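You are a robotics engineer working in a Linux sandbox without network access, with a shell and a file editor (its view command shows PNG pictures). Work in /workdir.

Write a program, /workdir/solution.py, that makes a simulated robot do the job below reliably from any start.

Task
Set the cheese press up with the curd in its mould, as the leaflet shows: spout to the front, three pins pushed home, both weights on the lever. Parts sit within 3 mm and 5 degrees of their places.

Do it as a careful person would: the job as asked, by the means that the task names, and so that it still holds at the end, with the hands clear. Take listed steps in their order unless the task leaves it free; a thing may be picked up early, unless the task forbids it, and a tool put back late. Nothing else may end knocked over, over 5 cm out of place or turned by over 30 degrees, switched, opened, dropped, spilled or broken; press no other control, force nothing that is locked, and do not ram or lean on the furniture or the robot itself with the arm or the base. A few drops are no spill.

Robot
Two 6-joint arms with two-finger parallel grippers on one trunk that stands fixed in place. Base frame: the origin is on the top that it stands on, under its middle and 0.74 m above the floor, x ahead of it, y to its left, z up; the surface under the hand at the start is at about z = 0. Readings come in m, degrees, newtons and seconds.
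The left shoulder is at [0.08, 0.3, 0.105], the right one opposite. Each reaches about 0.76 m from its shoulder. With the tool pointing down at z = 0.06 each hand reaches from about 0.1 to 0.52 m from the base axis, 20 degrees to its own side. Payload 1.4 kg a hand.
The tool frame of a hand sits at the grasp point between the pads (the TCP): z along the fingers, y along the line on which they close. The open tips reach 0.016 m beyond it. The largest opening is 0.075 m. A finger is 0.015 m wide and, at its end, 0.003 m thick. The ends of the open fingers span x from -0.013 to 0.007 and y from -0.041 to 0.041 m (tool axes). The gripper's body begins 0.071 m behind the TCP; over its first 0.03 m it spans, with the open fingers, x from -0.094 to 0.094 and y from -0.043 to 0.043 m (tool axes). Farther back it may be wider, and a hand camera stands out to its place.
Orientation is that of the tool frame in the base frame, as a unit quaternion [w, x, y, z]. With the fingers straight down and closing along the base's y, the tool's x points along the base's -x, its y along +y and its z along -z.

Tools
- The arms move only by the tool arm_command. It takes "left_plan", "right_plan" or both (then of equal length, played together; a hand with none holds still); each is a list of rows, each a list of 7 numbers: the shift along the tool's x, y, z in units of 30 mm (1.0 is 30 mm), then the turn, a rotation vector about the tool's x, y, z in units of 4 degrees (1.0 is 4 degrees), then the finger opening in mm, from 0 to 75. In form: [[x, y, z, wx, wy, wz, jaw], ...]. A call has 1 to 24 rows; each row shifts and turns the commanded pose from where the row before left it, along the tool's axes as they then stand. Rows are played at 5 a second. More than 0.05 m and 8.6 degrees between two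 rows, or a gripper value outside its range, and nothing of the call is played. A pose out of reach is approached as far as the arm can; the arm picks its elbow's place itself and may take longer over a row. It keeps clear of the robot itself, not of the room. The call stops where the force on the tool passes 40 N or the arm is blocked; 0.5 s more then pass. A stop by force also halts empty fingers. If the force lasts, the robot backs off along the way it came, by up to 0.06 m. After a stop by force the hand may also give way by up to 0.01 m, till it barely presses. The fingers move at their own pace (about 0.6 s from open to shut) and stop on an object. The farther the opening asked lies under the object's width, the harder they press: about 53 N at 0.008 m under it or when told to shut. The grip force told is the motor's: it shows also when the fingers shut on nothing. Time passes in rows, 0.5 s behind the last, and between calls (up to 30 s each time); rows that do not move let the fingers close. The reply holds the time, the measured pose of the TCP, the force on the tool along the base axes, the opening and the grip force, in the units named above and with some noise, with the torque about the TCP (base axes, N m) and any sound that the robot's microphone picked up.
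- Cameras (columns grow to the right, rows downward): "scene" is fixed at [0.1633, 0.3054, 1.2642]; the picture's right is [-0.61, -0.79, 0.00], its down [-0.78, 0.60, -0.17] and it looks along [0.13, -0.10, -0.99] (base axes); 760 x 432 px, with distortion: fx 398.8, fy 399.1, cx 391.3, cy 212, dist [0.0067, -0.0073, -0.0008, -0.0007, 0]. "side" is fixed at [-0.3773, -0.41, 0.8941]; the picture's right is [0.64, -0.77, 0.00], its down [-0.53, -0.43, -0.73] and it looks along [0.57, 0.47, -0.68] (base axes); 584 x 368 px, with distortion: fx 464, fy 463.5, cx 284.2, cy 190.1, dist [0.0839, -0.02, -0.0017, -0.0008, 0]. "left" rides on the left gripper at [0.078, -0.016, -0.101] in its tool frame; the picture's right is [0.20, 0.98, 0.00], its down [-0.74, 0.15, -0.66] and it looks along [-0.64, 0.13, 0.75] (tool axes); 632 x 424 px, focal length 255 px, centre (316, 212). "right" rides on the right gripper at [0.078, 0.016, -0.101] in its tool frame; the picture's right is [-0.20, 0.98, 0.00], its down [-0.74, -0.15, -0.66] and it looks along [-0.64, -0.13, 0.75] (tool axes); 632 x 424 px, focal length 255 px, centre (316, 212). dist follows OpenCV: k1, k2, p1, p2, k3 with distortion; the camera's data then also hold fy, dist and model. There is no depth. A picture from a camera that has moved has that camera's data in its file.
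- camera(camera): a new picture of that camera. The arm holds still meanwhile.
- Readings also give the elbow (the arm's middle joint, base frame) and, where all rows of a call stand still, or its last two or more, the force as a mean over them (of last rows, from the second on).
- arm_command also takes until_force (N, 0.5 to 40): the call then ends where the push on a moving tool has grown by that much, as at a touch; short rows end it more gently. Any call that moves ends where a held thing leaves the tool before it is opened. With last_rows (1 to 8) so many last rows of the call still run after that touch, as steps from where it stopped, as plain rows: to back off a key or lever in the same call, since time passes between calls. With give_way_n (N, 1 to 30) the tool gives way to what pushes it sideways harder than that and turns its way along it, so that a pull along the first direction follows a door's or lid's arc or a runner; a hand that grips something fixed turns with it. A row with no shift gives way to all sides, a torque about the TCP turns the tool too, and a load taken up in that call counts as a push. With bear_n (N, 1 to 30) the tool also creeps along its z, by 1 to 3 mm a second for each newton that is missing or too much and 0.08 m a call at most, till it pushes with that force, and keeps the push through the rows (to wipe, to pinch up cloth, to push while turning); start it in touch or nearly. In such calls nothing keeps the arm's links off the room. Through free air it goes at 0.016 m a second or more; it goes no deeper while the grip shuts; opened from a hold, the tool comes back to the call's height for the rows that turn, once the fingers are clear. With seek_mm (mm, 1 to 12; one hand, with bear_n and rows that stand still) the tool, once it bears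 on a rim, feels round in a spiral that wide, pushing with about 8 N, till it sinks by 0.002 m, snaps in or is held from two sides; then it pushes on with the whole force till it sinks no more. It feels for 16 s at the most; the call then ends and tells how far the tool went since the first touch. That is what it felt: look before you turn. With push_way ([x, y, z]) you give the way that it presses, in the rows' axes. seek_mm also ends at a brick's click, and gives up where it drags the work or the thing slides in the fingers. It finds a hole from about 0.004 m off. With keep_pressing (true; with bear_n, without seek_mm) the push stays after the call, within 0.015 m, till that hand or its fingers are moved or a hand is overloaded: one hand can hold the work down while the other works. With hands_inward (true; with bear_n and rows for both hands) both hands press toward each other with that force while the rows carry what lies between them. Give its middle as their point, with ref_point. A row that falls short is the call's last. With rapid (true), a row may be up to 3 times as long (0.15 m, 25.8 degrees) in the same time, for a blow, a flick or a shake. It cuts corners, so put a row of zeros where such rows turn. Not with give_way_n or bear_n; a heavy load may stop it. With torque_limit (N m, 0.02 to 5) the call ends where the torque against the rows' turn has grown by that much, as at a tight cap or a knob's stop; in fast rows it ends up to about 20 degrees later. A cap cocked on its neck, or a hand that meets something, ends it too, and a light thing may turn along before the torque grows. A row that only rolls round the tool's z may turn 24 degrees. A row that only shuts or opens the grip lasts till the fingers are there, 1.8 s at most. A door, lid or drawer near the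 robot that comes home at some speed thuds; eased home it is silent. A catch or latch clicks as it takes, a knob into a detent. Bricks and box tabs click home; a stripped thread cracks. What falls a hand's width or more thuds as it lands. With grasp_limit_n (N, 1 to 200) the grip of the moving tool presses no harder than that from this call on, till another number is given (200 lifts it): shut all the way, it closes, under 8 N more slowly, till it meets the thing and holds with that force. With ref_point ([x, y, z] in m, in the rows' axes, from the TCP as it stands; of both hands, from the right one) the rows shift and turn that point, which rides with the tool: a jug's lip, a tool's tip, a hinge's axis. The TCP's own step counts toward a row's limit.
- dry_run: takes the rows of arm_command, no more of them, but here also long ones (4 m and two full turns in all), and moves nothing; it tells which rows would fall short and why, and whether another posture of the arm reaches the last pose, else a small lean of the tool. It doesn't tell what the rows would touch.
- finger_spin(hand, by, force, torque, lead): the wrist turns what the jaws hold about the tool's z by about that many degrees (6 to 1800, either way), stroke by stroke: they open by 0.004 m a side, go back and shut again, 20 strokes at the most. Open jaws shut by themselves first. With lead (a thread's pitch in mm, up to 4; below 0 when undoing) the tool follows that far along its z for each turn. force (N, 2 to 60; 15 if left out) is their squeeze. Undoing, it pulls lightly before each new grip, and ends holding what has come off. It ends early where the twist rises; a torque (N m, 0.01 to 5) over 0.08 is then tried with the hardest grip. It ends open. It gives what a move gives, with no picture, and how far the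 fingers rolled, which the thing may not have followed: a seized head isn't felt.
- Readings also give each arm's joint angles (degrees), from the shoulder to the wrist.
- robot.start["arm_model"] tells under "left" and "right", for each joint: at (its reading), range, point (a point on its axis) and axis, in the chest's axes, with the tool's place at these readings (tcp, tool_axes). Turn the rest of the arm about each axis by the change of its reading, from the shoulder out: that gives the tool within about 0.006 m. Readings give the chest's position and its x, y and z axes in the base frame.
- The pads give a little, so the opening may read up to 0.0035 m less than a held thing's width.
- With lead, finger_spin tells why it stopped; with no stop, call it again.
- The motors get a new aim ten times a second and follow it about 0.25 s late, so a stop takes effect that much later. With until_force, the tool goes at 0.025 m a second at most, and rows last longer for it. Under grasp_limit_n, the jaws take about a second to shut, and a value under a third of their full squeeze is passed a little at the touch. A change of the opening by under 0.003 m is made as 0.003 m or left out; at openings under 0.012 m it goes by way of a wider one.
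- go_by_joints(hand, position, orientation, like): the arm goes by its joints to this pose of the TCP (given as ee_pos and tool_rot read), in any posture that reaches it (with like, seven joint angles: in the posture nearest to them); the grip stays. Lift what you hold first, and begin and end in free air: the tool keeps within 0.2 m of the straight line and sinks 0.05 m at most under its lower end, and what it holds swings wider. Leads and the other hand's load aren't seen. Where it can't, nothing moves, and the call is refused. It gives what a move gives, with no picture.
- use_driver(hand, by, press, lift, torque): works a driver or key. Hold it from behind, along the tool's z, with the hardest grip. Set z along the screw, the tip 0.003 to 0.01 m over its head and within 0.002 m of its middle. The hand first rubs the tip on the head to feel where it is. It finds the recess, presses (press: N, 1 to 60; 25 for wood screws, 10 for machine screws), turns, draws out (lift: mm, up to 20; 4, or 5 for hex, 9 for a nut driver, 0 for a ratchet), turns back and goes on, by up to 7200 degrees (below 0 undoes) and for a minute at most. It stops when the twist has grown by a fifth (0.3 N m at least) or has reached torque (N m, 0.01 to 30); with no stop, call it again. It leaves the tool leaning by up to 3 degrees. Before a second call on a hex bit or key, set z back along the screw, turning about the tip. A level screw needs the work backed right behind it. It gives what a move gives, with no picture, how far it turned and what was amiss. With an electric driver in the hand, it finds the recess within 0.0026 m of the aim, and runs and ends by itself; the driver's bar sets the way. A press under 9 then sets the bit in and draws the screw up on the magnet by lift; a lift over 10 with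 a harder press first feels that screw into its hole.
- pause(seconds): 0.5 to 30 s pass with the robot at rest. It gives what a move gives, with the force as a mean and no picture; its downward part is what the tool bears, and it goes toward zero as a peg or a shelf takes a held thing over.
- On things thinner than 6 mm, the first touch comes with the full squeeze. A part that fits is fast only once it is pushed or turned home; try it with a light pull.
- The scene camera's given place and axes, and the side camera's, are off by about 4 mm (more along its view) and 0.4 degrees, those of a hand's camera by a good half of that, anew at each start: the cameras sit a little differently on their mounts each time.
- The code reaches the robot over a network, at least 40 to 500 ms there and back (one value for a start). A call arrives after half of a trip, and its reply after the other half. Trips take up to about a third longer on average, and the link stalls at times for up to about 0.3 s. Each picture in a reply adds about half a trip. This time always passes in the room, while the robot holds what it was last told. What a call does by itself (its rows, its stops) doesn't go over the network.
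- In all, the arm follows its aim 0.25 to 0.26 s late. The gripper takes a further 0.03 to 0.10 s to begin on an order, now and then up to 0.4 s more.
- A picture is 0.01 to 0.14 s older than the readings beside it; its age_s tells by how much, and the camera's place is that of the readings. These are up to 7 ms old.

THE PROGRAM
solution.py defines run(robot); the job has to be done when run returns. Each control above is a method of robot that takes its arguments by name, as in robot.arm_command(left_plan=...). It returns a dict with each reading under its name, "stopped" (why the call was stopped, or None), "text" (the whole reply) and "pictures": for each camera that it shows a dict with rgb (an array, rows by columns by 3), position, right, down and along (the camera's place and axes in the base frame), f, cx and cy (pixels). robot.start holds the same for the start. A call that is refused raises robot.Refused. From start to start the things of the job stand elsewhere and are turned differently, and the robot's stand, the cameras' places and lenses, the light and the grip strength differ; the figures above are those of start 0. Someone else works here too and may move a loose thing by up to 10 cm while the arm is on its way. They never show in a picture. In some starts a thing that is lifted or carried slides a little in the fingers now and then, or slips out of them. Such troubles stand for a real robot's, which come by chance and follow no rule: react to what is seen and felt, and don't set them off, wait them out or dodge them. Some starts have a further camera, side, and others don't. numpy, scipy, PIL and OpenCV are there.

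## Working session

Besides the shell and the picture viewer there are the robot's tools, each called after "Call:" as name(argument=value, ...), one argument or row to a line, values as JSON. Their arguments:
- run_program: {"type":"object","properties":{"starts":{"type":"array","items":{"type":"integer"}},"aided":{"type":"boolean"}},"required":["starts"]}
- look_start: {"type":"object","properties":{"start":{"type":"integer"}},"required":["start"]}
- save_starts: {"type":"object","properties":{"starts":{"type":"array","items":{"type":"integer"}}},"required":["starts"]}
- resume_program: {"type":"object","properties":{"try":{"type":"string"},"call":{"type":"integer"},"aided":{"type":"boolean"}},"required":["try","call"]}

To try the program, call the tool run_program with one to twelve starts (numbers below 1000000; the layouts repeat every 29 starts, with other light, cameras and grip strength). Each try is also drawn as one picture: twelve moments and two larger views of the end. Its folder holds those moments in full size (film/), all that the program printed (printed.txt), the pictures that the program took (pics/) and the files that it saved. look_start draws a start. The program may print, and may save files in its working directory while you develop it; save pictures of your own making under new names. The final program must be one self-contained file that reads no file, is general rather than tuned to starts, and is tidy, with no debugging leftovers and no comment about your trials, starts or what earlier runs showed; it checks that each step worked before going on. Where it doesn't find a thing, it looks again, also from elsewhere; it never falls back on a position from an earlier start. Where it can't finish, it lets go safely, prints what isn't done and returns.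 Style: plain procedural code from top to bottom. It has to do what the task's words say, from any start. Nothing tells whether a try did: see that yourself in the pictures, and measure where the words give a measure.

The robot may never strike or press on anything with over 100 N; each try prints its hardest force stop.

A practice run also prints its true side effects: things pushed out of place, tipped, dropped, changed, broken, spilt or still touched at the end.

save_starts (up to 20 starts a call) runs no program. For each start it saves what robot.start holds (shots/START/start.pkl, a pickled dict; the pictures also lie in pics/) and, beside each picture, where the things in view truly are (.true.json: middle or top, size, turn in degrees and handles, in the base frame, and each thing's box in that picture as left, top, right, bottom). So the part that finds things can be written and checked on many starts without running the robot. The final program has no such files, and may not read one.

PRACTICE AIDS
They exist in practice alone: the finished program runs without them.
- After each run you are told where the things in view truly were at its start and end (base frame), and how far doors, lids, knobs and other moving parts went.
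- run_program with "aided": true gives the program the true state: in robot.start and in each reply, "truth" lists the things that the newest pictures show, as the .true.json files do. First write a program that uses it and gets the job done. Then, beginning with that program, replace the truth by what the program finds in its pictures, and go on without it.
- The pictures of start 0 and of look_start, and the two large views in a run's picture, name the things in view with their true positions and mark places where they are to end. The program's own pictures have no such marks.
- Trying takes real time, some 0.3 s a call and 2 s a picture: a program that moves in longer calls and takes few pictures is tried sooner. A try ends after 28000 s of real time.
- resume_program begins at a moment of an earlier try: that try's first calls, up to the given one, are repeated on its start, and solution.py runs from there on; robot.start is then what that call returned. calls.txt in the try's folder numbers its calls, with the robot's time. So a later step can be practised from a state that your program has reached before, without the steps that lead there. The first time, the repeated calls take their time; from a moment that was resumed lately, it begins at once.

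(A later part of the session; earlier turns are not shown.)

View /workdir/v/a.png

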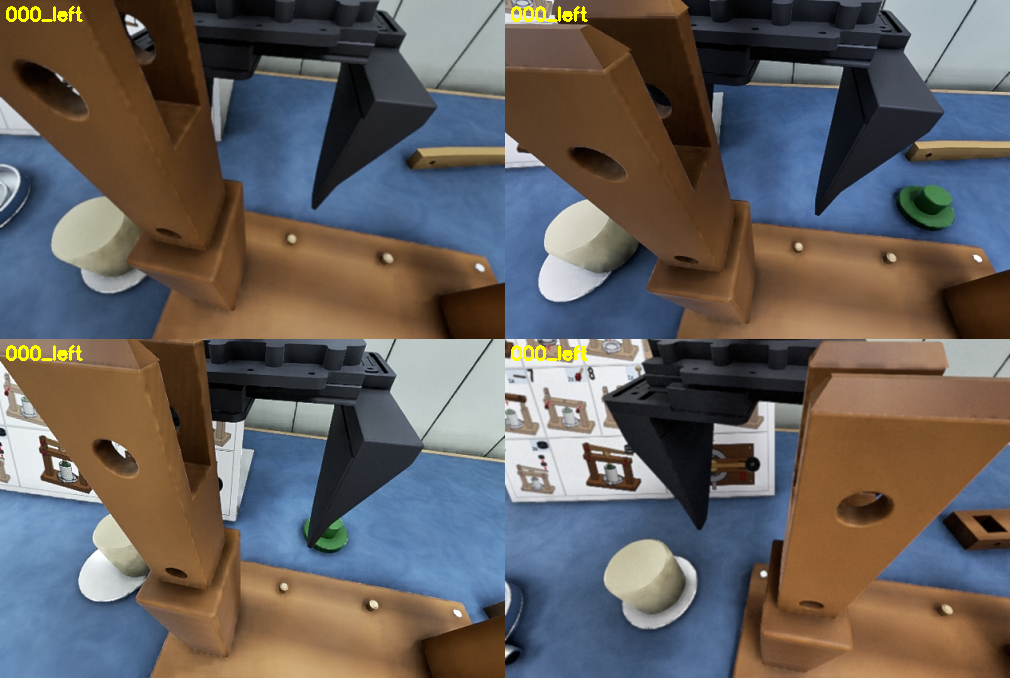

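```bash
cd /workdir; mkdir -p old; cp -r src old/src0; mkdir -p s; cat > s/a_geom.py <<'E'
"""Sets up the cheese press: tray, mould, curd, follower, beam, two pins, plunger, lever, third pin, two weights.

Things are found by fitting their outlines to the pictures. The arms' readings are calibrated against the press,
which stands fixed, and every part is measured again in the hand before it goes into its place.
Lengths are in metres and poses are 4 x 4 matrices, unless a name or a note says otherwise.
"""
import cv2
import numpy as np
from scipy.spatial import ConvexHull
from scipy.spatial.transform import Rotation

# ---------------------------------------------------------------- poses

MM = 0.001
UP = np.array([0.0, 0.0, 1.0])


def unit(v):
    v = np.asarray(v, float)
    return v / np.maximum(np.linalg.norm(v, axis=-1, keepdims=True), 1e-12)


def pose(p=(0, 0, 0), R=None):
    p = np.asarray(p, float)
    T = np.zeros(p.shape[:-1] + (4, 4)) + np.eye(4)
    T[..., :3, 3] = p
    if R is not None:
        T[..., :3, :3] = R
    return T


def at(x, y, z):
    """A shift given in millimetres."""
    return pose(np.array([x, y, z]) * MM)


def hinge(axis, degrees, p=(0, 0, 0)):
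    a = np.radians(degrees)
    i, j = (axis + 1) % 3, (axis + 2) % 3
    T = np.zeros(np.shape(a) + (4, 4)) + pose(p)
    T[..., i, i] = T[..., j, j] = np.cos(a)
    T[..., j, i] = np.sin(a)
    T[..., i, j] = -np.sin(a)
    return T


def rx(degrees):
    return hinge(0, degrees)


def ry(degrees):
    return hinge(1, degrees)


def rz(degrees):
    return hinge(2, degrees)


def inv(T):
    return np.linalg.inv(T)


def place(T, X):
    """Points X carried by the pose, or by each of the poses, T."""
    X = np.asarray(X, float)
    return X @ np.swapaxes(T[..., :3, :3], -1, -2) + (T[..., None, :3, 3] if X.ndim > 1 else T[..., :3, 3])


def rotvec(T):
    return Rotation.from_matrix(T[..., :3, :3]).as_rotvec()


def nudged(T, twist, about=None):
    """T shifted by twist[:3] and turned by twist[3:] about a point, by default its own origin."""
    about = T[:3, 3] if about is None else about
    Q = Rotation.from_rotvec(twist[3:]).as_matrix()
    return pose(about + twist[:3] + Q @ (T[:3, 3] - about), Q @ T[:3, :3])


def offset(A, B):
    """The twist that takes B to A."""
    return np.r_[A[:3, 3] - B[:3, 3], rotvec(A @ inv(B))]


def apart(A, B):
    """Distance and angle (degrees) between two poses."""
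    d = offset(A, B)
    return np.linalg.norm(d[:3]), np.degrees(np.linalg.norm(d[3:]))


def loose(mm, degrees):
    """One-sigma twists of a pose that is uncertain in all ways."""
    return np.diag(np.r_[np.broadcast_to(mm, 3) * MM, np.radians(np.broadcast_to(degrees, 3))])


E
cat > s/b_shape.py <<'E'
# ---------------------------------------------------------------- shapes (sizes in millimetres)
# A shape holds edge points for the cameras, convex solids that hide what is behind them,
# and blocks (upright boxes with rounded corners) that the arms keep clear of.

ANY, WOOD, RED, GREEN, BLACK, PALE, METAL = range(7)
OUTLINE, CREASE, FLANK = range(3)


def shape(edges=(), solids=(), blocks=()):
    return {'edges': np.vstack([np.zeros((0, 15))] + list(edges)), 'solids': list(solids), 'blocks': list(blocks)}


def join(*shapes):
    return shape([s['edges'] for s in shapes], [b for s in shapes for b in s['solids']], [b for s in shapes for b in s['blocks']])


def shifted(form, T):
    E = form['edges'].copy()
    E[:, 0:3] = place(T, E[:, 0:3])
    for k in (3, 6, 9):
        E[:, k:k + 3] = E[:, k:k + 3] @ T[:3, :3].T
    return shape([E], [b @ inv(T) for b in form['solids']], [(T @ B, half, r) for B, half, r in form['blocks']])


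def edge_points(P, along, face1, face2, radius, sort, stuff):
    """Rows of point, direction, the two faces' normals, rounding, sort of edge and material."""
    E = np.zeros((len(P), 15))
    E[:, 0:3], E[:, 3:6], E[:, 6:9], E[:, 9:12] = P * MM, along, face1, face2
    E[:, 12], E[:, 13], E[:, 14] = radius * MM, sort, stuff
    if sort != FLANK:
        E[:, 0:3] -= radius * MM * (E[:, 6:9] + E[:, 9:12]) / (1 + np.sum(E[:, 6:9] * E[:, 9:12], 1))[:, None]
    return E


def spaced(length, step, least=2):
    n = int(np.clip(round(length / step), least, 40))
    return (np.arange(n) + 1.0) / (n + 1)


def line(a, b, face1, face2, stuff, sort=CREASE, radius=0.0):
    a, b = np.array(a, float), np.array(b, float)
    return shape([edge_points(a + spaced(np.linalg.norm(b - a), 4)[:, None] * (b - a), unit(b - a), face1, face2, radius, sort, stuff)])


def solid(corners):
    return np.unique(ConvexHull(np.array(corners) * MM).equations.round(7), axis=0)


def block(x0, x1, y0, y1, z0, z1, radius=0.0):
    low, high = np.array([x0, y0, z0]), np.array([x1, y1, z1])
    return shape(blocks=[(at(*(low + high) / 2), np.abs(high - low) / 2 * MM, radius * MM)])


def hull(corners, stuff, sort=OUTLINE, radius=0.0):
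    corners = np.array(corners, float)
    H = ConvexHull(corners)
    lines = []
    for i, (triangle, neighbours) in enumerate(zip(H.simplices, H.neighbors)):
        for k, j in enumerate(neighbours):
            if j > i and H.equations[i, :3] @ H.equations[j, :3] < 0.99999:
                lines.append(line(*corners[np.delete(triangle, k)], H.equations[i, :3], H.equations[j, :3], stuff, sort, radius))
    return join(*lines, shape(solids=[solid(corners)]))


def slab(x0, x1, y0, y1, z):
    return [(x, y, z) for x in (x0, x1) for y in (y0, y1)]


def box(x0, x1, y0, y1, z0, z1, stuff, sort=OUTLINE, radius=0.0):
    return join(hull(slab(x0, x1, y0, y1, z0) + slab(x0, x1, y0, y1, z1), stuff, sort, radius), block(x0, x1, y0, y1, z0, z1))


def circle(n):
    a = (np.arange(n) + 0.5) * 2 * np.pi / n
    return np.c_[np.cos(a), np.sin(a), 0 * a]


def rim(r, z, up, out, stuff, sort=CREASE, radius=0.0, flare=0.0):
    """A round edge between a level face (looking up or down) and a wall (looking out or in)."""
    e = circle(int(np.clip(2.4 * r, 12, 72)))
    return shape([edge_points(e * r + z * UP, np.cross(UP, e), up * UP, unit(out * e - flare * UP), radius, sort, stuff)])


def drum(r, z0, z1, stuff, sort=CREASE, radius=0.0, r0=None):
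    r0 = r if r0 is None else r0
    s, flare = spaced(z1 - z0 - 2 * radius, 3), (r - r0) / (z1 - z0)
    axis = np.outer(z0 + radius + s * (z1 - z0 - 2 * radius), UP)
    flanks = [edge_points(axis, way * UP, 0, 0, r0 + s * (r - r0), FLANK, stuff) for way in (1, -1)]
    body = solid(np.vstack([circle(16) * r0 + z0 * UP, circle(16) * r + z1 * UP]))
    return join(rim(r, z1, 1, 1, stuff, sort, radius, flare), rim(r0, z0, -1, 1, stuff, OUTLINE, radius, flare),
                shape(flanks, [body]), block(-r, r, -r, r, z0, z1, r))


def cross_hole(half_width, y, z, r):
    return join(*[shifted(rim(r, half_width, 1, -1, WOOD), at(0, y, z) @ ry(turn)) for turn in (90, -90)])


E
cat > s/c_parts.py <<'E'
# ---------------------------------------------------------------- the things of the job (sizes in millimetres)

POST_Y, BASE_TOP, SHOULDER, LOW_HOLE, HIGH_HOLE = 100.2, 21.7, 140.0, 152.3, 205.6
PIVOT_Y, PIVOT_Z, PEG_Y, PEG_SEAT = 113.6, 12.2, -121.9, 14.2
DOWN = pose(R=np.diag([-1.0, 1.0, -1.0]))


def press_shape():
    S = [box(-67, 67, -139.6, 139.6, 0, BASE_TOP, WOOD, radius=2), cross_hole(12.5, POST_Y, HIGH_HOLE, 4.1)]
    for s in (1, -1):
        S += [box(-22.6, 22.6, s * POST_Y - 17.7, s * POST_Y + 17.7, 17, SHOULDER, WOOD, radius=1.5), cross_hole(12.5, s * POST_Y, LOW_HOLE, 4.1),
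              hull(slab(7.6 * s, 12.5 * s, 88.4, 112, 138) + slab(7.6 * s, 12.5 * s, 88.4, 112, 222.3) + slab(7.6 * s, 10.7 * s, 90.2, 110.2, 225), WOOD)]
        for u in (1, -1):
            S += [shifted(drum(3.9, 20, 30.5, WOOD), at(42.9 * u, 42.9 * s, 0)), shifted(rim(3.5, 22.8, 1, 1, ANY), at(54.1 * u, 127.3 * s, 0))]
    return join(*S, hull(slab(-12.5, 12.5, -112, -88.4, 138) + slab(-12.5, 12.5, -112, -88.4, 170.5) + slab(-10.7, 10.7, -110.2, -90.2, 173.2), WOOD),
                shape(solids=[solid(slab(-12.5, 12.5, 87, 113.4, 138) + slab(-12.5, 12.5, 87, 113.4, 191))]),
                block(-12.5, 12.5, -112, -88.4, 138, 173.2), block(-12.5, 12.5, 88.4, 112, 138, 225))


def tray_shape():
    wall = dict(drum(56, 0, 18, METAL, r0=53), solids=[])
    return join(wall, rim(36.2, 5, 1, 1, ANY), rim(33.4, 5, 1, -1, ANY), shifted(drum(6.5, 56, 82, METAL, OUTLINE), at(0, 0, 10.2) @ ry(-90)))


def beam_shape():
    S = [box(-23, 23, -130, 130, 0, 24, WOOD, CREASE)]
    for z, up in ((24, 1), (0, -1)):
        S.append(rim(8.1, z, up, -1, WOOD))
        side = line((12.7, -12.7, z), (12.7, 12.7, z), up * UP, (-1, 0, 0), WOOD)
        S += [shifted(side, at(0, y, 0) @ rz(turn)) for y in (POST_Y, -POST_Y) for turn in (0, 90, 180, 270)]
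    return join(*S, cross_hole(23, POST_Y, 12, 5.2), cross_hole(23, -POST_Y, 12, 5.2))


def lever_shape():
    body = hull([(x, y, z) for x in (-7.1, 7.1) for y, z in ((136, 0), (136, 25), (36, 25), (-136, 9), (-136, 0))], WOOD, CREASE)
    peg = join(drum(3.3, 13, 55, ANY, OUTLINE), drum(12, 11, PEG_SEAT, ANY, OUTLINE))
    return join(body, cross_hole(7.1, PIVOT_Y, PIVOT_Z, 4.1), shifted(peg, at(0, PEG_Y, 0)),
                block(-7.1, 7.1, -10, 136, 0, 25), block(-7.1, 7.1, -70, -10, 0, 21), block(-7.1, 7.1, -136, -70, 0, 15))


def pinches(points, width, leans=range(-50, 51, 5), frame=np.eye(4), floor=3.0):
    """Grips on these points, closing along the frame's y, leaning about it, with the tips kept above the floor height."""
    out = []
    for x, y, z in points:
        for lean in leans:
            c, s = np.cos(np.radians(lean)), np.sin(np.radians(lean))
            low = floor + 5 * c + max(7 * s, -5 * s)
            out.append((frame @ at(x, y, max(z, low)) @ ry(-lean) @ DOWN @ at(0, 0, -11), width))
    return out


def both_ways(grips):
    return grips + [(rz(180) @ G, width) for G, width in grips]


def filling(form):
    """Balls (x, y, z, radius) that fill a shape's blocks."""
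    balls = []
    for B, half, corner in form['blocks']:
        r = min(half.min(), 12 * MM)
        steps = [np.linspace(r - h, h - r, int(np.ceil((h - r) / max(r, 7 * MM) * 1.1)) + 1) for h in half]
        P = np.stack(np.meshgrid(*steps), -1).reshape(-1, 3)
        if corner:
            P[:, :2] *= np.minimum(1, (corner - r) / np.maximum(np.linalg.norm(P[:, :2], axis=1), 1e-9))[:, None]
        balls.append(np.c_[place(B, P), np.full(len(P), 1.15 * r)])
    return np.vstack(balls)


def kind(form, turns=(0,), grips=(), rest=np.eye(4), turn=rz):
    return {'shape': form, 'turns': turn(np.array(turns, float)), 'balls': filling(form), 'rest': rest,
            'grips': np.array([G for G, _ in grips]), 'widths': np.array([w for _, w in grips], float)}


def catalogue():
    round_ = np.arange(0, 360, 15)
    rim_grips = [g for a in range(0, 360, 15) if abs(a - 90) > 20 for s in (1, -1)
                 for g in pinches([(0, 0, 10)], 2, range(-20, 46, 10), rz(a) @ at(0, 52.3, 0) @ rx(-9.5) @ rz(90 - 90 * s), floor=4.5)]
    pin_grips = pinches([(-26, 0, 8)], 16) + pinches([(26, 0, 8)], 16, frame=rz(180))
    pin = join(box(-39, -11.5, -8, 8, -8, 8, RED, radius=2), shifted(drum(4, -13, 39, WOOD, OUTLINE, 1), ry(90)))
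    return {
        'press': kind(press_shape()),
        'tray': kind(tray_shape(), grips=rim_grips),
        'mould': kind(join(drum(33, 0, 78, PALE, OUTLINE), rim(29.7, 78, 1, -1, PALE)), round_, pinches([(0, 0, 55)], 66, range(-10, 46, 5))),
        'curd': kind(drum(29, 0, 58, PALE, OUTLINE, 4.5), round_, pinches([(0, 0, 43)], 58, range(-10, 46, 5))),
        'follower': kind(join(drum(29, 0, 10.7, GREEN), drum(13.6, 9, 34, GREEN)), round_, pinches([(0, 0, 24)], 27.2, range(-10, 46, 5))),
        'beam': kind(beam_shape(), (0, 180), pinches([(y, 0, 10) for y in range(-75, 76, 15)], 46, range(-50, 51, 5), rz(90))),
        'pin': kind(pin, (0, 90, 180, 270), [(at(0, 0, -8) @ G, w) for G, w in pin_grips], at(0, 0, 8), rx),
        'plunger': kind(join(drum(20, 60.3, 74, WOOD), drum(7.6, 0, 62, WOOD, OUTLINE)), round_, pinches([(0, 0, 66)], 40, range(-10, 56, 5))),
        'lever': kind(lever_shape(), grips=[g for s in (90, -90) for g in pinches([(y, 0, 12) for y in range(-90, 91, 15)], 14.2, frame=rz(s))]),
        'weight': kind(join(drum(26, 0, 17, BLACK, OUTLINE), rim(4.7, 17, 1, -1, BLACK)), round_, pinches([(0, 0, 8)], 52, range(-10, 51, 5))),
        'plunger stand': kind(box(-28, 28, -28, 28, 0, 26, WOOD), (0, 90, 180, 270)),
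        'curd stand': kind(drum(40, 0, 6, PALE, OUTLINE), round_),
    }


KINDS = catalogue()


E
cat > s/e_arm.py <<'E'
# ---------------------------------------------------------------- the arms' kinematics and their errors
# An arm's calibration: six joint offsets (degrees), the shift (mm) and tilt (degrees) of its stand,
# four joints' sag under gravity (degrees per N m), and the shift and turn of its camera on the gripper.

SIDE = {'left': 1, 'right': -1}
LOWEST = np.array([-148.0, -88, 2, -88, 2, -118])
HIGHEST = np.array([173.0, 118, 175, 88, 178, 118])
CAL_MEAN = np.r_[np.zeros(10), -0.8, 0.07, 0.08, 0.25, 0.3, np.zeros(6)]
CAL_SIGMA = np.r_[1, 1, 1.5, 3.5, 1.5, 3, 12, 6, 5, 0.5, 0.5, 0.05, 0.1, 0.15, 0.3, 2, 2, 2, 0.25, 0.25, 0.25]
MASSES = ((1, 1.5, (0, 0, 0.13, 1)), (2, 1.0, (0.12, 0, 0.05, 1)), (3, 0.45, (0.03, 0, -0.05, 1)), (4, 0.4, (0, 0, -0.02, 1)), (5, 0.8, (0, 0, -0.08, 1)))


def link_frames(hand, q):
    """The frames of the six links and of the tool, as the readings tell them."""
    s = SIDE[hand]
    F = [hinge(2, -s * q[..., 0], (0.06, 0.3 * s, 0.105))]
    for T in (hinge(1, q[..., 1], (0.02, 0, 0)), hinge(1, q[..., 2] - 90, (0, 0, 0.264)), hinge(1, q[..., 3] - 90, (0.245, 0, 0.06)),
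              hinge(0, s * (q[..., 4] - 90), (0, 0, -0.074)), hinge(2, s * q[..., 5]), pose((-0.044, 0, -0.1662)) @ DOWN):
        F.append(F[-1] @ T)
    return F


def solve_joints(hand, T):
    s, x, z = SIDE[hand], T[..., :3, 0], T[..., :3, 2]
    wrist = T[..., :3, 3] - 0.044 * x - 0.1662 * z - (0.06, 0.3 * s, 0.105)
    bearing = np.arctan2(wrist[..., 1], wrist[..., 0])
    c, n = np.cos(bearing), np.sin(bearing)
    pitch = np.arctan2(z[..., 0] * c + z[..., 1] * n, -z[..., 2])
    r = np.hypot(wrist[..., 0], wrist[..., 1]) - 0.02 - 0.074 * np.sin(pitch)
    h = wrist[..., 2] + 0.074 * np.cos(pitch)
    upper, fore = 0.264, np.hypot(0.245, 0.06)
    k = (r * r + h * h - upper ** 2 - fore ** 2) / (2 * upper * fore)
    bend = np.arccos(np.where(np.abs(k) < 0.995, k, np.nan))
    shoulder = np.arctan2(r, h) - np.arctan2(fore * np.sin(bend), upper + fore * k)
    elbow = bend + np.arctan2(0.06, 0.245)
    back = -np.stack([c * np.cos(pitch), n * np.cos(pitch), np.sin(pitch)], -1)
    roll = np.arctan2(np.sum(np.cross(back, x) * z, -1), np.sum(back * x, -1))
    swing = np.arcsin(np.clip(z[..., 1] * c - z[..., 0] * n, -1, 1))
    return np.degrees(np.stack([-s * bearing, shoulder, elbow, np.pi - pitch - shoulder - elbow, np.pi / 2 + s * swing, -s * roll], -1))


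def joint_room(q):
    """Degrees left to the nearest joint limit, the elbow's full stretch and the wrist's gimbal lock included."""
    room = np.minimum(q - LOWEST, HIGHEST - q)
    room[..., 2] = np.minimum(room[..., 2], (q[..., 2] - 28) / 2)
    room[..., 4] -= 20
    return np.nan_to_num(room.min(-1), nan=-99.0)


def joint_errors(hand, q, cal):
    F, out = link_frames(hand, q), np.zeros(q.shape) + cal[:6]
    for j in range(1, 5):
        axis = F[j][..., :3, 1] if j < 4 else SIDE[hand] * F[j][..., :3, 0]
        moment = sum(9.81 * mass * ((F[k] @ np.array(middle))[..., :3] - F[j][..., :3, 3]) for k, mass, middle in MASSES if k >= j)
        out[..., j] += cal[10 + j] * (moment[..., 0] * axis[..., 1] - moment[..., 1] * axis[..., 0])
    return out


def stand(cal):
    return at(*cal[6:9]) @ rx(cal[9]) @ ry(cal[10])


def true_frames(arm, q, cal=None):
    cal = arm['cal'] if cal is None else cal
    B = stand(cal)
    return [B @ F for F in link_frames(arm['hand'], q + joint_errors(arm['hand'], q, cal))]


def joints_for(arm, T):
    """The joint readings at which the tool truly stands at T."""
    q = solve_joints(arm['hand'], inv(stand(arm['cal'])) @ T)
    return q - joint_errors(arm['hand'], q - arm['cal'][:6], arm['cal'])


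def mount(arm, cal=None):
    cal = arm['cal'] if cal is None else cal
    return nudged(arm['mount'], np.r_[cal[15:18] * MM, np.radians(cal[18:21])])


def tool(arm):
    return true_frames(arm, arm['q'])[6]


E
cat > s/f_plan.py <<'E'
# ---------------------------------------------------------------- keeping clear of things

FINGER_BALLS = MM * np.array([(x, r + splay, z, r) for z, r, splay, far, n in (
    (14.5, 1.5, 0, -5, 3), (8, 2, 0, -10, 3), (1, 2.4, 0, -14, 3), (-7, 2.8, 0, -19, 4), (-16, 3.5, 0, -25, 4), (-26, 5.5, 0, -32, 4),
    (-38, 8, 1, -44, 4), (-50, 10, 2, -62, 4), (-62, 11, 2, -90, 5)) for x in np.linspace(7 - r, far + r, n)])
PLATE_BALLS = MM * np.array([(x, y, -81, 11) for x in np.linspace(-84, -4, 5) for y in (-33, -11, 11, 33) if abs(y) > 20 or x in (-84, -4)])
LINK_BALLS = ((1, (0, 0, 0.12), (0, 0, 0.264), 3, 0.05), (2, (0.04, 0, 0.05), (0.245, 0, 0.06), 6, 0.037), (3, (0.065, 0, -0.07), (0.065, 0, -0.07), 1, 0.04),
              (6, (-0.044, 0, -0.11), (-0.044, 0, -0.2), 4, 0.034))
FAR = 0.04


def arm_balls(arm, q, jaw, load=None):
    """Centres and radii of balls that cover the arm, fingers first, for each set of joint readings."""
    F, s = true_frames(arm, q), SIDE[arm['hand']]
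    gap = np.zeros(q.shape[:-1] + (1, 3))
    gap[..., 0, 1] = jaw * MM / 2
    finger = FINGER_BALLS[:, :3] + gap
    camera = MM * np.array([(88, -16 * s, -110, 23)] + [(x, -0.2 * x * s, -112, 8) for x in (0, 16, 32, 48, 62)])
    rigid = np.vstack([PLATE_BALLS, camera] + ([] if load is None else [load]))
    P = [place(F[6], finger), place(F[6], finger * (1, -1, 1)), place(F[6], rigid[:, :3])]
    P += [place(F[k], np.linspace(a, b, n)) for k, a, b, n, _ in LINK_BALLS]
    return np.concatenate(P, -2), np.concatenate([FINGER_BALLS[:, 3]] * 2 + [rigid[:, 3]] + [[r] * n for *_, n, r in LINK_BALLS])


def distances(P, r, blocks):
    """How far each ball is from the nearest block, up to FAR."""
    flat = P.reshape(-1, 3)
    radii = np.broadcast_to(r, P.shape[:-1]).ravel()
    reach = radii + FAR
    out = np.full(len(flat), FAR)
    for B, half, corner in blocks:
        extent = np.abs(B[:3, :3]) @ half
        near = np.flatnonzero(np.abs(flat[:, 1] - B[1, 3]) < extent[1] + reach)
        near = near[(np.abs(flat[near] - B[:3, 3]) < extent + reach[near, None]).all(1)]
        Q = np.abs((flat[near] - B[:3, 3]) @ B[:3, :3]) - half + (corner, corner, 0)
        side = np.hypot(np.maximum(Q[:, 0], 0), np.maximum(Q[:, 1], 0)) + np.minimum(Q[:, :2].max(1), 0) - corner
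        d = np.hypot(np.maximum(side, 0), np.maximum(Q[:, 2], 0)) + np.minimum(np.maximum(side, Q[:, 2]), 0)
        out[near] = np.minimum(out[near], d - radii[near])
    return out.reshape(P.shape[:-1])


def clearance(arm, q, jaw, blocks, load=None):
    """The arm's least distance from the blocks, the table and its own shoulder. The fingertips may go down to the table."""
    P, r = arm_balls(arm, q, jaw, load)
    table = P[..., 2] - r
    table[..., :2 * len(FINGER_BALLS)] += 6 * MM
    own = block(0, 120, 300 * SIDE[arm['hand']] - 60, 300 * SIDE[arm['hand']] + 60, 0, 165, 60)['blocks']
    hand = slice(0, -sum(n for *_, n, _ in LINK_BALLS))
    d = np.minimum(distances(P, r, blocks), table)
    d[..., hand] = np.minimum(d[..., hand], distances(P[..., hand, :], r[hand], own))
    return d.min(-1)


def obstacles(job, without=()):
    blocks = list(job['fixtures'])
    for thing in job['things']:
        if thing['T'] is not None and thing['state'] != 'held' and not any(thing is other for other in without):
            blocks += [(thing['T'] @ B, half, r) for B, half, r in KINDS[thing['kind']]['shape']['blocks']]
    return blocks


def ease(arm, T, jaw, blocks):
    """How easily the arm takes the tool poses T (the last axis but two runs along a path): 1 is ample, 0 is not at all."""
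    q = joints_for(arm, T)
    out = np.minimum(joint_room(q).min(-1) / 10, 1)
    able = out > 0
    if able.any():
        room = clearance(arm, q[able], np.broadcast_to(jaw, out.shape)[able][:, None], blocks).min(-1)
        out[able] = np.minimum(out[able], (room - 2 * MM) / (10 * MM))
    return out


E
cat > dev.py <<'E'
import glob,pickle,json,time,sys,os
for f in sorted(glob.glob('/workdir/s/*.py')): exec(compile(open(f).read(),f,'exec'))
np.set_printoptions(precision=3,suppress=True,linewidth=170)
def load_truth(s):
    d={}
    for c in('scene','side','left','right'):
        p=f'/workdir/shots/{s}/pics/000_{c}.true.json'
        if os.path.exists(p):
            tr=json.load(open(p)); tr=tr if isinstance(tr,list) else tr['things']
            for t in tr: d[(t['name'],tuple(t['centre']))]=t
    return list(d.values())
def true_things(tr):
    out=[]
    for t in tr:
        n=t['name']; k=n if n in KINDS else n.split()[-1]
        if k not in KINDS: continue
        c=np.array(t['centre']);c[2]=t['foot_top_z'][0]; a=t['yaw']
        T=pose(t['centre'])@rz(a+90) if k=='pin' else pose(c)@rz(a+90)@at(13,0,0) if k=='tray' else pose(c)@rz(a+90)
        out.append({'kind':k,'T':T,'state':'loose'})
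    return out
YP={s:y for y,ss in {.2206:(10,12,20,22,23),.1706:(7,27),.1206:(0,5,6,9,13,15,18,26),.0706:(4,17,19),.0206:(3,8,16,25),-.0794:(11,14,21,28),-.1794:(1,24),-.2794:(2,)}.items() for s in ss}
E
cat > p1.py <<'E'
exec(open('dev.py').read())
arms={h:{'hand':h,'cal':CAL_MEAN.copy()} for h in SIDE}
def own_ok(k,arm):
    K=KINDS[k]; G=K['grips']; out=[]
    for g,w in zip(G,K['widths']):
        q=np.array([0,25,75,70,90,0.]); P,r=arm_balls(arm,q,w+8); T=true_frames(arm,q)[6]
        P=place(g@inv(T),P); n=len(r)-14
        out.append(min(distances(P[:n],r[:n],K['shape']['blocks']).min(),(P[:n,2]-r[:n]+K['rest'][2,3])[70:].min()))
    return np.array(out)
goals=[('tray',at(0,0,21.7),[0,15,30],UP),('mould',at(0,0,23.2),[0,20,40],UP),('curd',at(0,0,23.2),[35,60,90],UP),('follower',at(0,0,81.2),[0,15,35],UP),
('beam',at(0,0,140),[0,20,40,65,90],UP),('pin',at(-11.5,100.2,152.3),[0,30,60],(-1,0,0)),('pin',at(-11.5,-100.2,152.3),[0,30,60],(-1,0,0)),('plunger',at(0,0,115.2),[0,30,55],UP),
('lever',at(0,-13.4,193.4),[0,18,36],UP),('pin',at(-1,100.2,205.6),[0,30,60],(-1,0,0)),('weight',at(0,-135.3,205),[0,25,47],UP),('weight',at(0,-135.3,222),[0,15,30],UP)]
OK={(k,h):own_ok(k,arms[h]) for k in KINDS if len(KINDS[k]['grips']) for h in SIDE}
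for yp in sorted(set(YP.values())):
    Pp=pose((0.358,yp,0)); job={'fixtures':[],'things':[{'kind':'press','T':Pp,'state':'fixed'}]}
    print('yp',yp); line_=''
    for k,Gl,ds,way in goals:
        K=KINDS[k]; bl=obstacles(job); line_+=f' | {k}'
        for h in SIDE:
            turns=K['turns'] if k!='pin' else K['turns'][:1]
            O=Pp@pose(np.outer(ds,way)*MM)@Gl
            T=O[None,None]@turns[:,None,None]@K['grips'][None,:,None]
            e=ease(arms[h],T,K['widths'][None]+8,bl)
            if k!='tray': e=np.where(OK[k,h]>0.002,e,-9)
            i,j=np.unravel_index(np.argmax(e),e.shape); G=K['grips'][j]
            line_+=f' {h[0]}{max(e.max(),-1):.1f}'+(f'({(e>0.3).any(0).sum()})' )
            if k in('beam','lever'): line_+=f'[y{(G@[0,0,.011,1])[1]*1e3:.0f} lean{np.degrees(np.arcsin(-G[2,0])):.0f}]'
        job['things'].append({'kind':k,'T':Pp@Gl,'state':'set'})
    print(line_)
E
OMP_NUM_THREADS=1 python3 p1.py
```

```text
yp -0.2794
 | tray l-1.0(0) r0.2(0) | mould l-1.0(0) r1.0(11) | curd l-1.0(0) r-0.0(0) | follower l-1.0(0) r-0.0(0) | beam l-1.0(0)[y75 lean-40] r-0.9(0)[y-75 lean-35] | pin l0.5(1) r0.6(4) | pin l-1.0(0) r0.6(5) | plunger l-1.0(0) r0.8(8) | lever l-1.0(0)[y90 lean-40] r-0.9(0)[y90 lean-35] | pin l-1.0(0) r0.6(6) | weight l-1.0(0) r1.0(4) | weight l-1.0(0) r0.4(5)
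yp -0.1794
 | tray l0.2(0) r0.2(0) | mould l0.8(3) r1.0(11) | curd l-0.1(0) r-0.0(0) | follower l-0.2(0) r-0.0(0) | beam l0.2(0)[y-75 lean45] r0.4(1)[y-75 lean-35] | pin l0.6(10) r0.6(4) | pin l-1.0(0) r0.6(4) | plunger l0.7(2) r0.8(8) | lever l-0.3(0)[y90 lean45] r0.2(0)[y90 lean40] | pin l0.6(5) r0.6(6) | weight l-1.0(0) r0.9(4) | weight l-1.0(0) r0.4(5)
yp -0.0794
 | tray l0.2(0) r0.2(0) | mould l1.0(6) r1.0(10) | curd l-0.0(0) r-0.0(0) | follower l-0.1(0) r-0.0(0) | beam l0.6(2)[y-75 lean45] r0.9(11)[y30 lean-45] | pin l0.6(4) r0.6(4) | pin l0.5(1) r0.6(6) | plunger l0.8(5) r0.8(7) | lever l1.0(6)[y45 lean45] r0.9(16)[y75 lean40] | pin l0.6(5) r0.6(4) | weight l-1.0(0) r1.0(4) | weight l-1.0(0) r0.4(5)
yp 0.0206
 | tray l0.2(0) r0.2(0) | mould l1.0(10) r1.0(8) | curd l-0.0(0) r-0.1(0) | follower l-0.0(0) r-0.0(0) | beam l0.6(5)[y-75 lean45] r1.0(15)[y-60 lean45] | pin l0.6(4) r0.6(7) | pin l0.6(10) r0.6(6) | plunger l0.8(7) r0.8(6) | lever l1.0(8)[y45 lean45] r1.0(21)[y-75 lean45] | pin l0.6(6) r0.5(2) | weight l0.5(1) r1.0(4) | weight l0.4(1) r0.4(4)
yp 0.0706
 | tray l0.2(0) r0.2(0) | mould l1.0(10) r1.0(6) | curd l-0.0(0) r-0.1(0) | follower l-0.0(0) r-0.0(0) | beam l0.3(0)[y60 lean-45] r1.0(10)[y-60 lean45] | pin l0.6(4) r0.5(2) | pin l0.6(9) r0.6(6) | plunger l0.8(7) r0.8(5) | lever l0.7(6)[y30 lean45] r1.0(13)[y-90 lean45] | pin l0.6(6) r-1.0(0) | weight l1.0(2) r1.0(4) | weight l0.4(2) r0.4(4)
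yp 0.1206
 | tray l0.2(0) r0.2(0) | mould l1.0(10) r1.0(5) | curd l-0.0(0) r-0.1(0) | follower l-0.0(0) r-0.2(0) | beam l0.5(1)[y-60 lean-30] r1.0(6)[y-60 lean45] | pin l0.6(4) r-1.0(0) | pin l0.6(6) r0.6(6) | plunger l0.8(7) r0.8(3) | lever l0.6(4)[y-45 lean-35] r1.0(10)[y-90 lean45] | pin l0.6(6) r-1.0(0) | weight l1.0(3) r1.0(4) | weight l0.4(3) r0.4(4)
yp 0.1706
 | tray l0.2(0) r0.2(0) | mould l1.0(11) r1.0(3) | curd l-0.0(0) r-0.2(0) | follower l-0.0(0) r-0.5(0) | beam l0.6(1)[y-75 lean-35] r0.5(1)[y-75 lean45] | pin l0.6(3) r-1.0(0) | pin l0.6(6) r0.6(11) | plunger l0.8(8) r0.7(2) | lever l0.7(6)[y-90 lean-35] r1.0(3)[y-90 lean45] | pin l0.6(6) r-1.0(0) | weight l1.0(4) r1.0(3) | weight l0.4(4) r0.4(3)
yp 0.2206
 | tray l0.2(0) r0.2(0) | mould l1.0(11) r0.2(0) | curd l-0.0(0) r-0.2(0) | follower l-0.0(0) r-0.6(0) | beam l-0.1(0)[y-75 lean-35] r-1.0(0)[y75 lean-30] | pin l0.6(2) r-1.0(0) | pin l0.6(6) r0.6(7) | plunger l0.8(8) r0.4(1) | lever l0.2(0)[y-90 lean-35] r-0.4(0)[y-90 lean45] | pin l0.6(6) r-1.0(0) | weight l1.0(4) r1.0(1) | weight l0.4(4) r0.4(1)
```

```bash
cd /workdir; cat > p2.py <<'E'
exec(open('dev.py').read())
arms={h:{'hand':h,'cal':CAL_MEAN.copy()} for h in SIDE}
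def own_ok(k,arm,G,w):
    K=KINDS[k]
    q=np.array([0,25,75,70,90,0.]); P,r=arm_balls(arm,q,w+12); T=true_frames(arm,q)[6]
    n=len(r)-14; P=place(G@inv(T),P[:n]); r=r[:n]
    return np.minimum(distances(P,r,K['shape']['blocks'])[:,70:].min(1),(P[...,2]-r+K['rest'][2,3])[:,70:].min(1))
for k,Gl,ds,w,zz in (('beam',at(0,0,140),[0,20,40,65,89],46,10),('lever',at(0,-13.4,193.4),[0,18,35],14.2,12),('lever',at(0,-13.4,193.4),[0,4],14.2,12)):
  K=KINDS[k]
  par=[(s,y,l,sk) for s in(90,-90) for y in range(-120,121,15) for l in range(-50,56,5) for sk in(-20,-15,-10,-5,0,5,10,15,20)]
  G=np.array([at(0,0,12)@ry(sk)@at(0,0,-12)@pinches([(y,0,zz)],w,[l],rz(s))[0][0] for s,y,l,sk in par]); par=np.array(par)
  for yp in(-.2794,-.1794,.0206,.1706,.2206):
    Pp=pose((0.358,yp,0)); job={'fixtures':[],'things':[{'kind':'press','T':Pp,'state':'fixed'}]}
    if k=='lever': job['things']+=[{'kind':'beam','T':Pp@at(0,0,140),'state':'set'},{'kind':'plunger','T':Pp@at(0,0,115),'state':'set'}]
    bl=obstacles(job)
    for h in SIDE:
        ok=own_ok(k,arms[h],G,w)>0.004
        T=(Pp@pose(np.outer(ds,UP)*MM)@Gl)[None]@G[:,None]
        q=joints_for(arms[h],T); room=joint_room(q).min(1); ok&=room>-5
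        cl=np.full(len(G),-1.); cl[ok]=clearance(arms[h],q[ok],w+8,bl).min(1); ok&=cl>0.004
        s_=''
        for sk in(0,5,10,15,20):
          for dm in((75,120) if sk==0 else (60,)):
            m=ok&(np.abs(par[:,3])<=sk)&(np.abs(par[:,1])<=dm)
            if m.any(): i=np.argmax(np.where(m,room,-99)); s_+=f' sk{sk},{dm}: {room[i]:.0f}deg (y{(G[i]@[0,0,.011,1])[1]*1e3:.0f} s{par[i,0]} l{par[i,2]}) |'
            else: s_+=' - |'
        print(k,ds[-1],yp,h,s_)
E
OMP_NUM_THREADS=1 python3 p2.py
```

```text
beam 89 -0.2794 left  - | - | - | - | - | - |
beam 89 -0.2794 right  - | sk0,120: -4deg (y120 s-90 l-30) | - | sk10,60: -0deg (y60 s-90 l-30) | sk15,60: 5deg (y60 s-90 l-30) | sk20,60: 11deg (y60 s-90 l-25) |
beam 89 -0.1794 left  sk0,75: 3deg (y75 s-90 l45) | sk0,120: 11deg (y120 s-90 l45) | - | - | - | sk20,60: -2deg (y15 s-90 l40) |
beam 89 -0.1794 right  sk0,75: 2deg (y75 s-90 l-30) | sk0,120: 4deg (y120 s-90 l-30) | sk5,60: 6deg (y60 s-90 l-30) | sk10,60: 12deg (y60 s-90 l-30) | sk15,60: 18deg (y60 s-90 l-35) | sk20,60: 23deg (y60 s90 l35) |
beam 89 0.0206 left  sk0,75: 12deg (y75 s90 l-45) | sk0,120: 12deg (y75 s90 l-45) | sk5,60: 11deg (y60 s90 l-45) | sk10,60: 11deg (y60 s90 l-45) | sk15,60: 25deg (y15 s-90 l40) | sk20,60: 28deg (y15 s-90 l40) |
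beam 89 0.0206 right  sk0,75: 17deg (y-30 s90 l45) | sk0,120: 17deg (y-30 s90 l45) | sk5,60: 22deg (y-45 s90 l45) | sk10,60: 25deg (y-60 s90 l45) | sk15,60: 28deg (y-60 s90 l45) | sk20,60: 31deg (y-60 s90 l45) |
beam 89 0.1706 left  sk0,75: 2deg (y-75 s90 l-30) | sk0,120: 5deg (y-105 s90 l-30) | sk5,60: 7deg (y-60 s90 l-30) | sk10,60: 13deg (y-60 s90 l-30) | sk15,60: 15deg (y-45 s90 l-25) | sk20,60: 18deg (y-60 s-90 l25) |
beam 89 0.1706 right  sk0,75: 5deg (y-75 s90 l45) | sk0,120: 12deg (y-120 s90 l45) | sk5,60: 7deg (y-60 s90 l45) | sk10,60: 11deg (y-60 s90 l45) | sk15,60: 15deg (y-60 s90 l45) | sk20,60: 18deg (y-60 s90 l45) |
beam 89 0.2206 left  sk0,75: -3deg (y-75 s90 l-30) | sk0,120: 2deg (y-120 s90 l-30) | sk5,60: 1deg (y-60 s90 l-30) | sk10,60: 7deg (y-60 s90 l-30) | sk15,60: 13deg (y-60 s90 l-30) | sk20,60: 19deg (y-60 s90 l-30) |
beam 89 0.2206 right  - | sk0,120: 4deg (y-120 s90 l45) | - | - | sk15,60: 4deg (y-60 s90 l45) | sk20,60: 9deg (y-60 s90 l45) |
lever 35 -0.2794 left  - | - | - | - | - | - |
lever 35 -0.2794 right  - | - | - | sk10,60: -2deg (y60 s-90 l-25) | sk15,60: 3deg (y60 s-90 l-25) | sk20,60: 9deg (y60 s90 l25) |
lever 35 -0.1794 left  - | - | sk5,60: 0deg (y60 s-90 l45) | sk10,60: 7deg (y60 s-90 l45) | sk15,60: 11deg (y60 s-90 l45) | sk20,60: 15deg (y60 s-90 l45) |
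lever 35 -0.1794 right  sk0,75: 3deg (y75 s-90 l-35) | sk0,120: 3deg (y90 s90 l40) | sk5,60: 6deg (y60 s-90 l-35) | sk10,60: 12deg (y60 s-90 l-35) | sk15,60: 18deg (y60 s-90 l-35) | sk20,60: 24deg (y60 s90 l40) |
lever 35 0.0206 left  sk0,75: 16deg (y15 s-90 l45) | sk0,120: 16deg (y15 s-90 l45) | sk5,60: 22deg (y15 s-90 l45) | sk10,60: 25deg (y30 s-90 l45) | sk15,60: 29deg (y60 s-90 l45) | sk20,60: 32deg (y60 s-90 l45) |
lever 35 0.0206 right  sk0,75: 17deg (y-15 s90 l45) | sk0,120: 17deg (y-15 s90 l45) | sk5,60: 22deg (y-30 s90 l45) | sk10,60: 25deg (y-45 s90 l45) | sk15,60: 29deg (y-60 s90 l45) | sk20,60: 31deg (y-60 s90 l45) |
lever 35 0.1706 left  sk0,75: 3deg (y-75 s90 l-30) | sk0,120: 5deg (y-90 s90 l-30) | sk5,60: 8deg (y-60 s90 l-30) | sk10,60: 13deg (y-60 s-90 l35) | sk15,60: 19deg (y-60 s-90 l35) | sk20,60: 25deg (y-60 s-90 l35) |
lever 35 0.1706 right  sk0,75: 8deg (y-75 s90 l45) | sk0,120: 14deg (y-120 s90 l45) | sk5,60: 9deg (y-60 s90 l45) | sk10,60: 13deg (y-60 s90 l45) | sk15,60: 17deg (y-60 s90 l45) | sk20,60: 20deg (y-60 s90 l45) |
lever 35 0.2206 left  sk0,75: -2deg (y-75 s90 l-30) | sk0,120: 3deg (y-120 s90 l-30) | sk5,60: 2deg (y-60 s90 l-30) | sk10,60: 8deg (y-60 s90 l-30) | sk15,60: 14deg (y-60 s90 l-30) | sk20,60: 22deg (y-60 s90 l-35) |
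lever 35 0.2206 right  - | sk0,120: 7deg (y-120 s90 l45) | - | sk10,60: 2deg (y-60 s90 l45) | sk15,60: 8deg (y-60 s90 l45) | sk20,60: 12deg (y-60 s90 l45) |
lever 4 -0.2794 left  - | - | - | - | - | - |
lever 4 -0.2794 right  sk0,75: -4deg (y75 s-90 l-35) | sk0,120: -0deg (y-120 s90 l-30) | sk5,60: -0deg (y60 s-90 l-25) | sk10,60: 5deg (y60 s-90 l-25) | sk15,60: 11deg (y60 s-90 l-20) | sk20,60: 17deg (y60 s90 l25) |
lever 4 -0.1794 left  sk0,75: 6deg (y60 s-90 l45) | sk0,120: 6deg (y60 s-90 l45) | sk5,60: 10deg (y60 s-90 l45) | sk10,60: 14deg (y60 s-90 l45) | sk15,60: 17deg (y60 s-90 l45) | sk20,60: 20deg (y60 s-90 l45) |
lever 4 -0.1794 right  sk0,75: 10deg (y75 s-90 l-35) | sk0,120: 11deg (y90 s90 l40) | sk5,60: 14deg (y60 s-90 l-35) | sk10,60: 19deg (y60 s-90 l-35) | sk15,60: 25deg (y60 s90 l40) | sk20,60: 31deg (y60 s90 l40) |
lever 4 0.0206 left  sk0,75: 24deg (y15 s-90 l45) | sk0,120: 24deg (y15 s-90 l45) | sk5,60: 27deg (y30 s-90 l45) | sk10,60: 31deg (y60 s-90 l45) | sk15,60: 34deg (y60 s-90 l45) | sk20,60: 36deg (y60 s-90 l45) |
lever 4 0.0206 right  sk0,75: 24deg (y-30 s90 l45) | sk0,120: 24deg (y-30 s90 l45) | sk5,60: 27deg (y-45 s90 l45) | sk10,60: 31deg (y-60 s90 l45) | sk15,60: 33deg (y-60 s90 l45) | sk20,60: 36deg (y-60 s90 l45) |
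lever 4 0.1706 left  sk0,75: 9deg (y-60 s90 l-30) | sk0,120: 12deg (y-120 s-90 l35) | sk5,60: 14deg (y-60 s-90 l35) | sk10,60: 20deg (y-60 s-90 l35) | sk15,60: 26deg (y-60 s-90 l35) | sk20,60: 32deg (y-60 s-90 l35) |
lever 4 0.1706 right  sk0,75: 15deg (y-75 s90 l45) | sk0,120: 20deg (y-120 s90 l45) | sk5,60: 16deg (y-60 s90 l45) | sk10,60: 19deg (y-60 s90 l45) | sk15,60: 22deg (y-60 s90 l45) | sk20,60: 25deg (y-60 s90 l45) |
lever 4 0.2206 left  sk0,75: 6deg (y-75 s90 l-30) | sk0,120: 10deg (y-120 s90 l-30) | sk5,60: 10deg (y-60 s90 l-30) | sk10,60: 15deg (y-60 s90 l-30) | sk15,60: 21deg (y-60 s-90 l35) | sk20,60: 27deg (y-60 s-90 l35) |
lever 4 0.2206 right  sk0,75: 6deg (y-75 s90 l45) | sk0,120: 14deg (y-120 s90 l45) | sk5,60: 7deg (y-60 s90 l45) | sk10,60: 11deg (y-60 s90 l45) | sk15,60: 15deg (y-60 s90 l45) | sk20,60: 18deg (y-60 s90 l45) |
```

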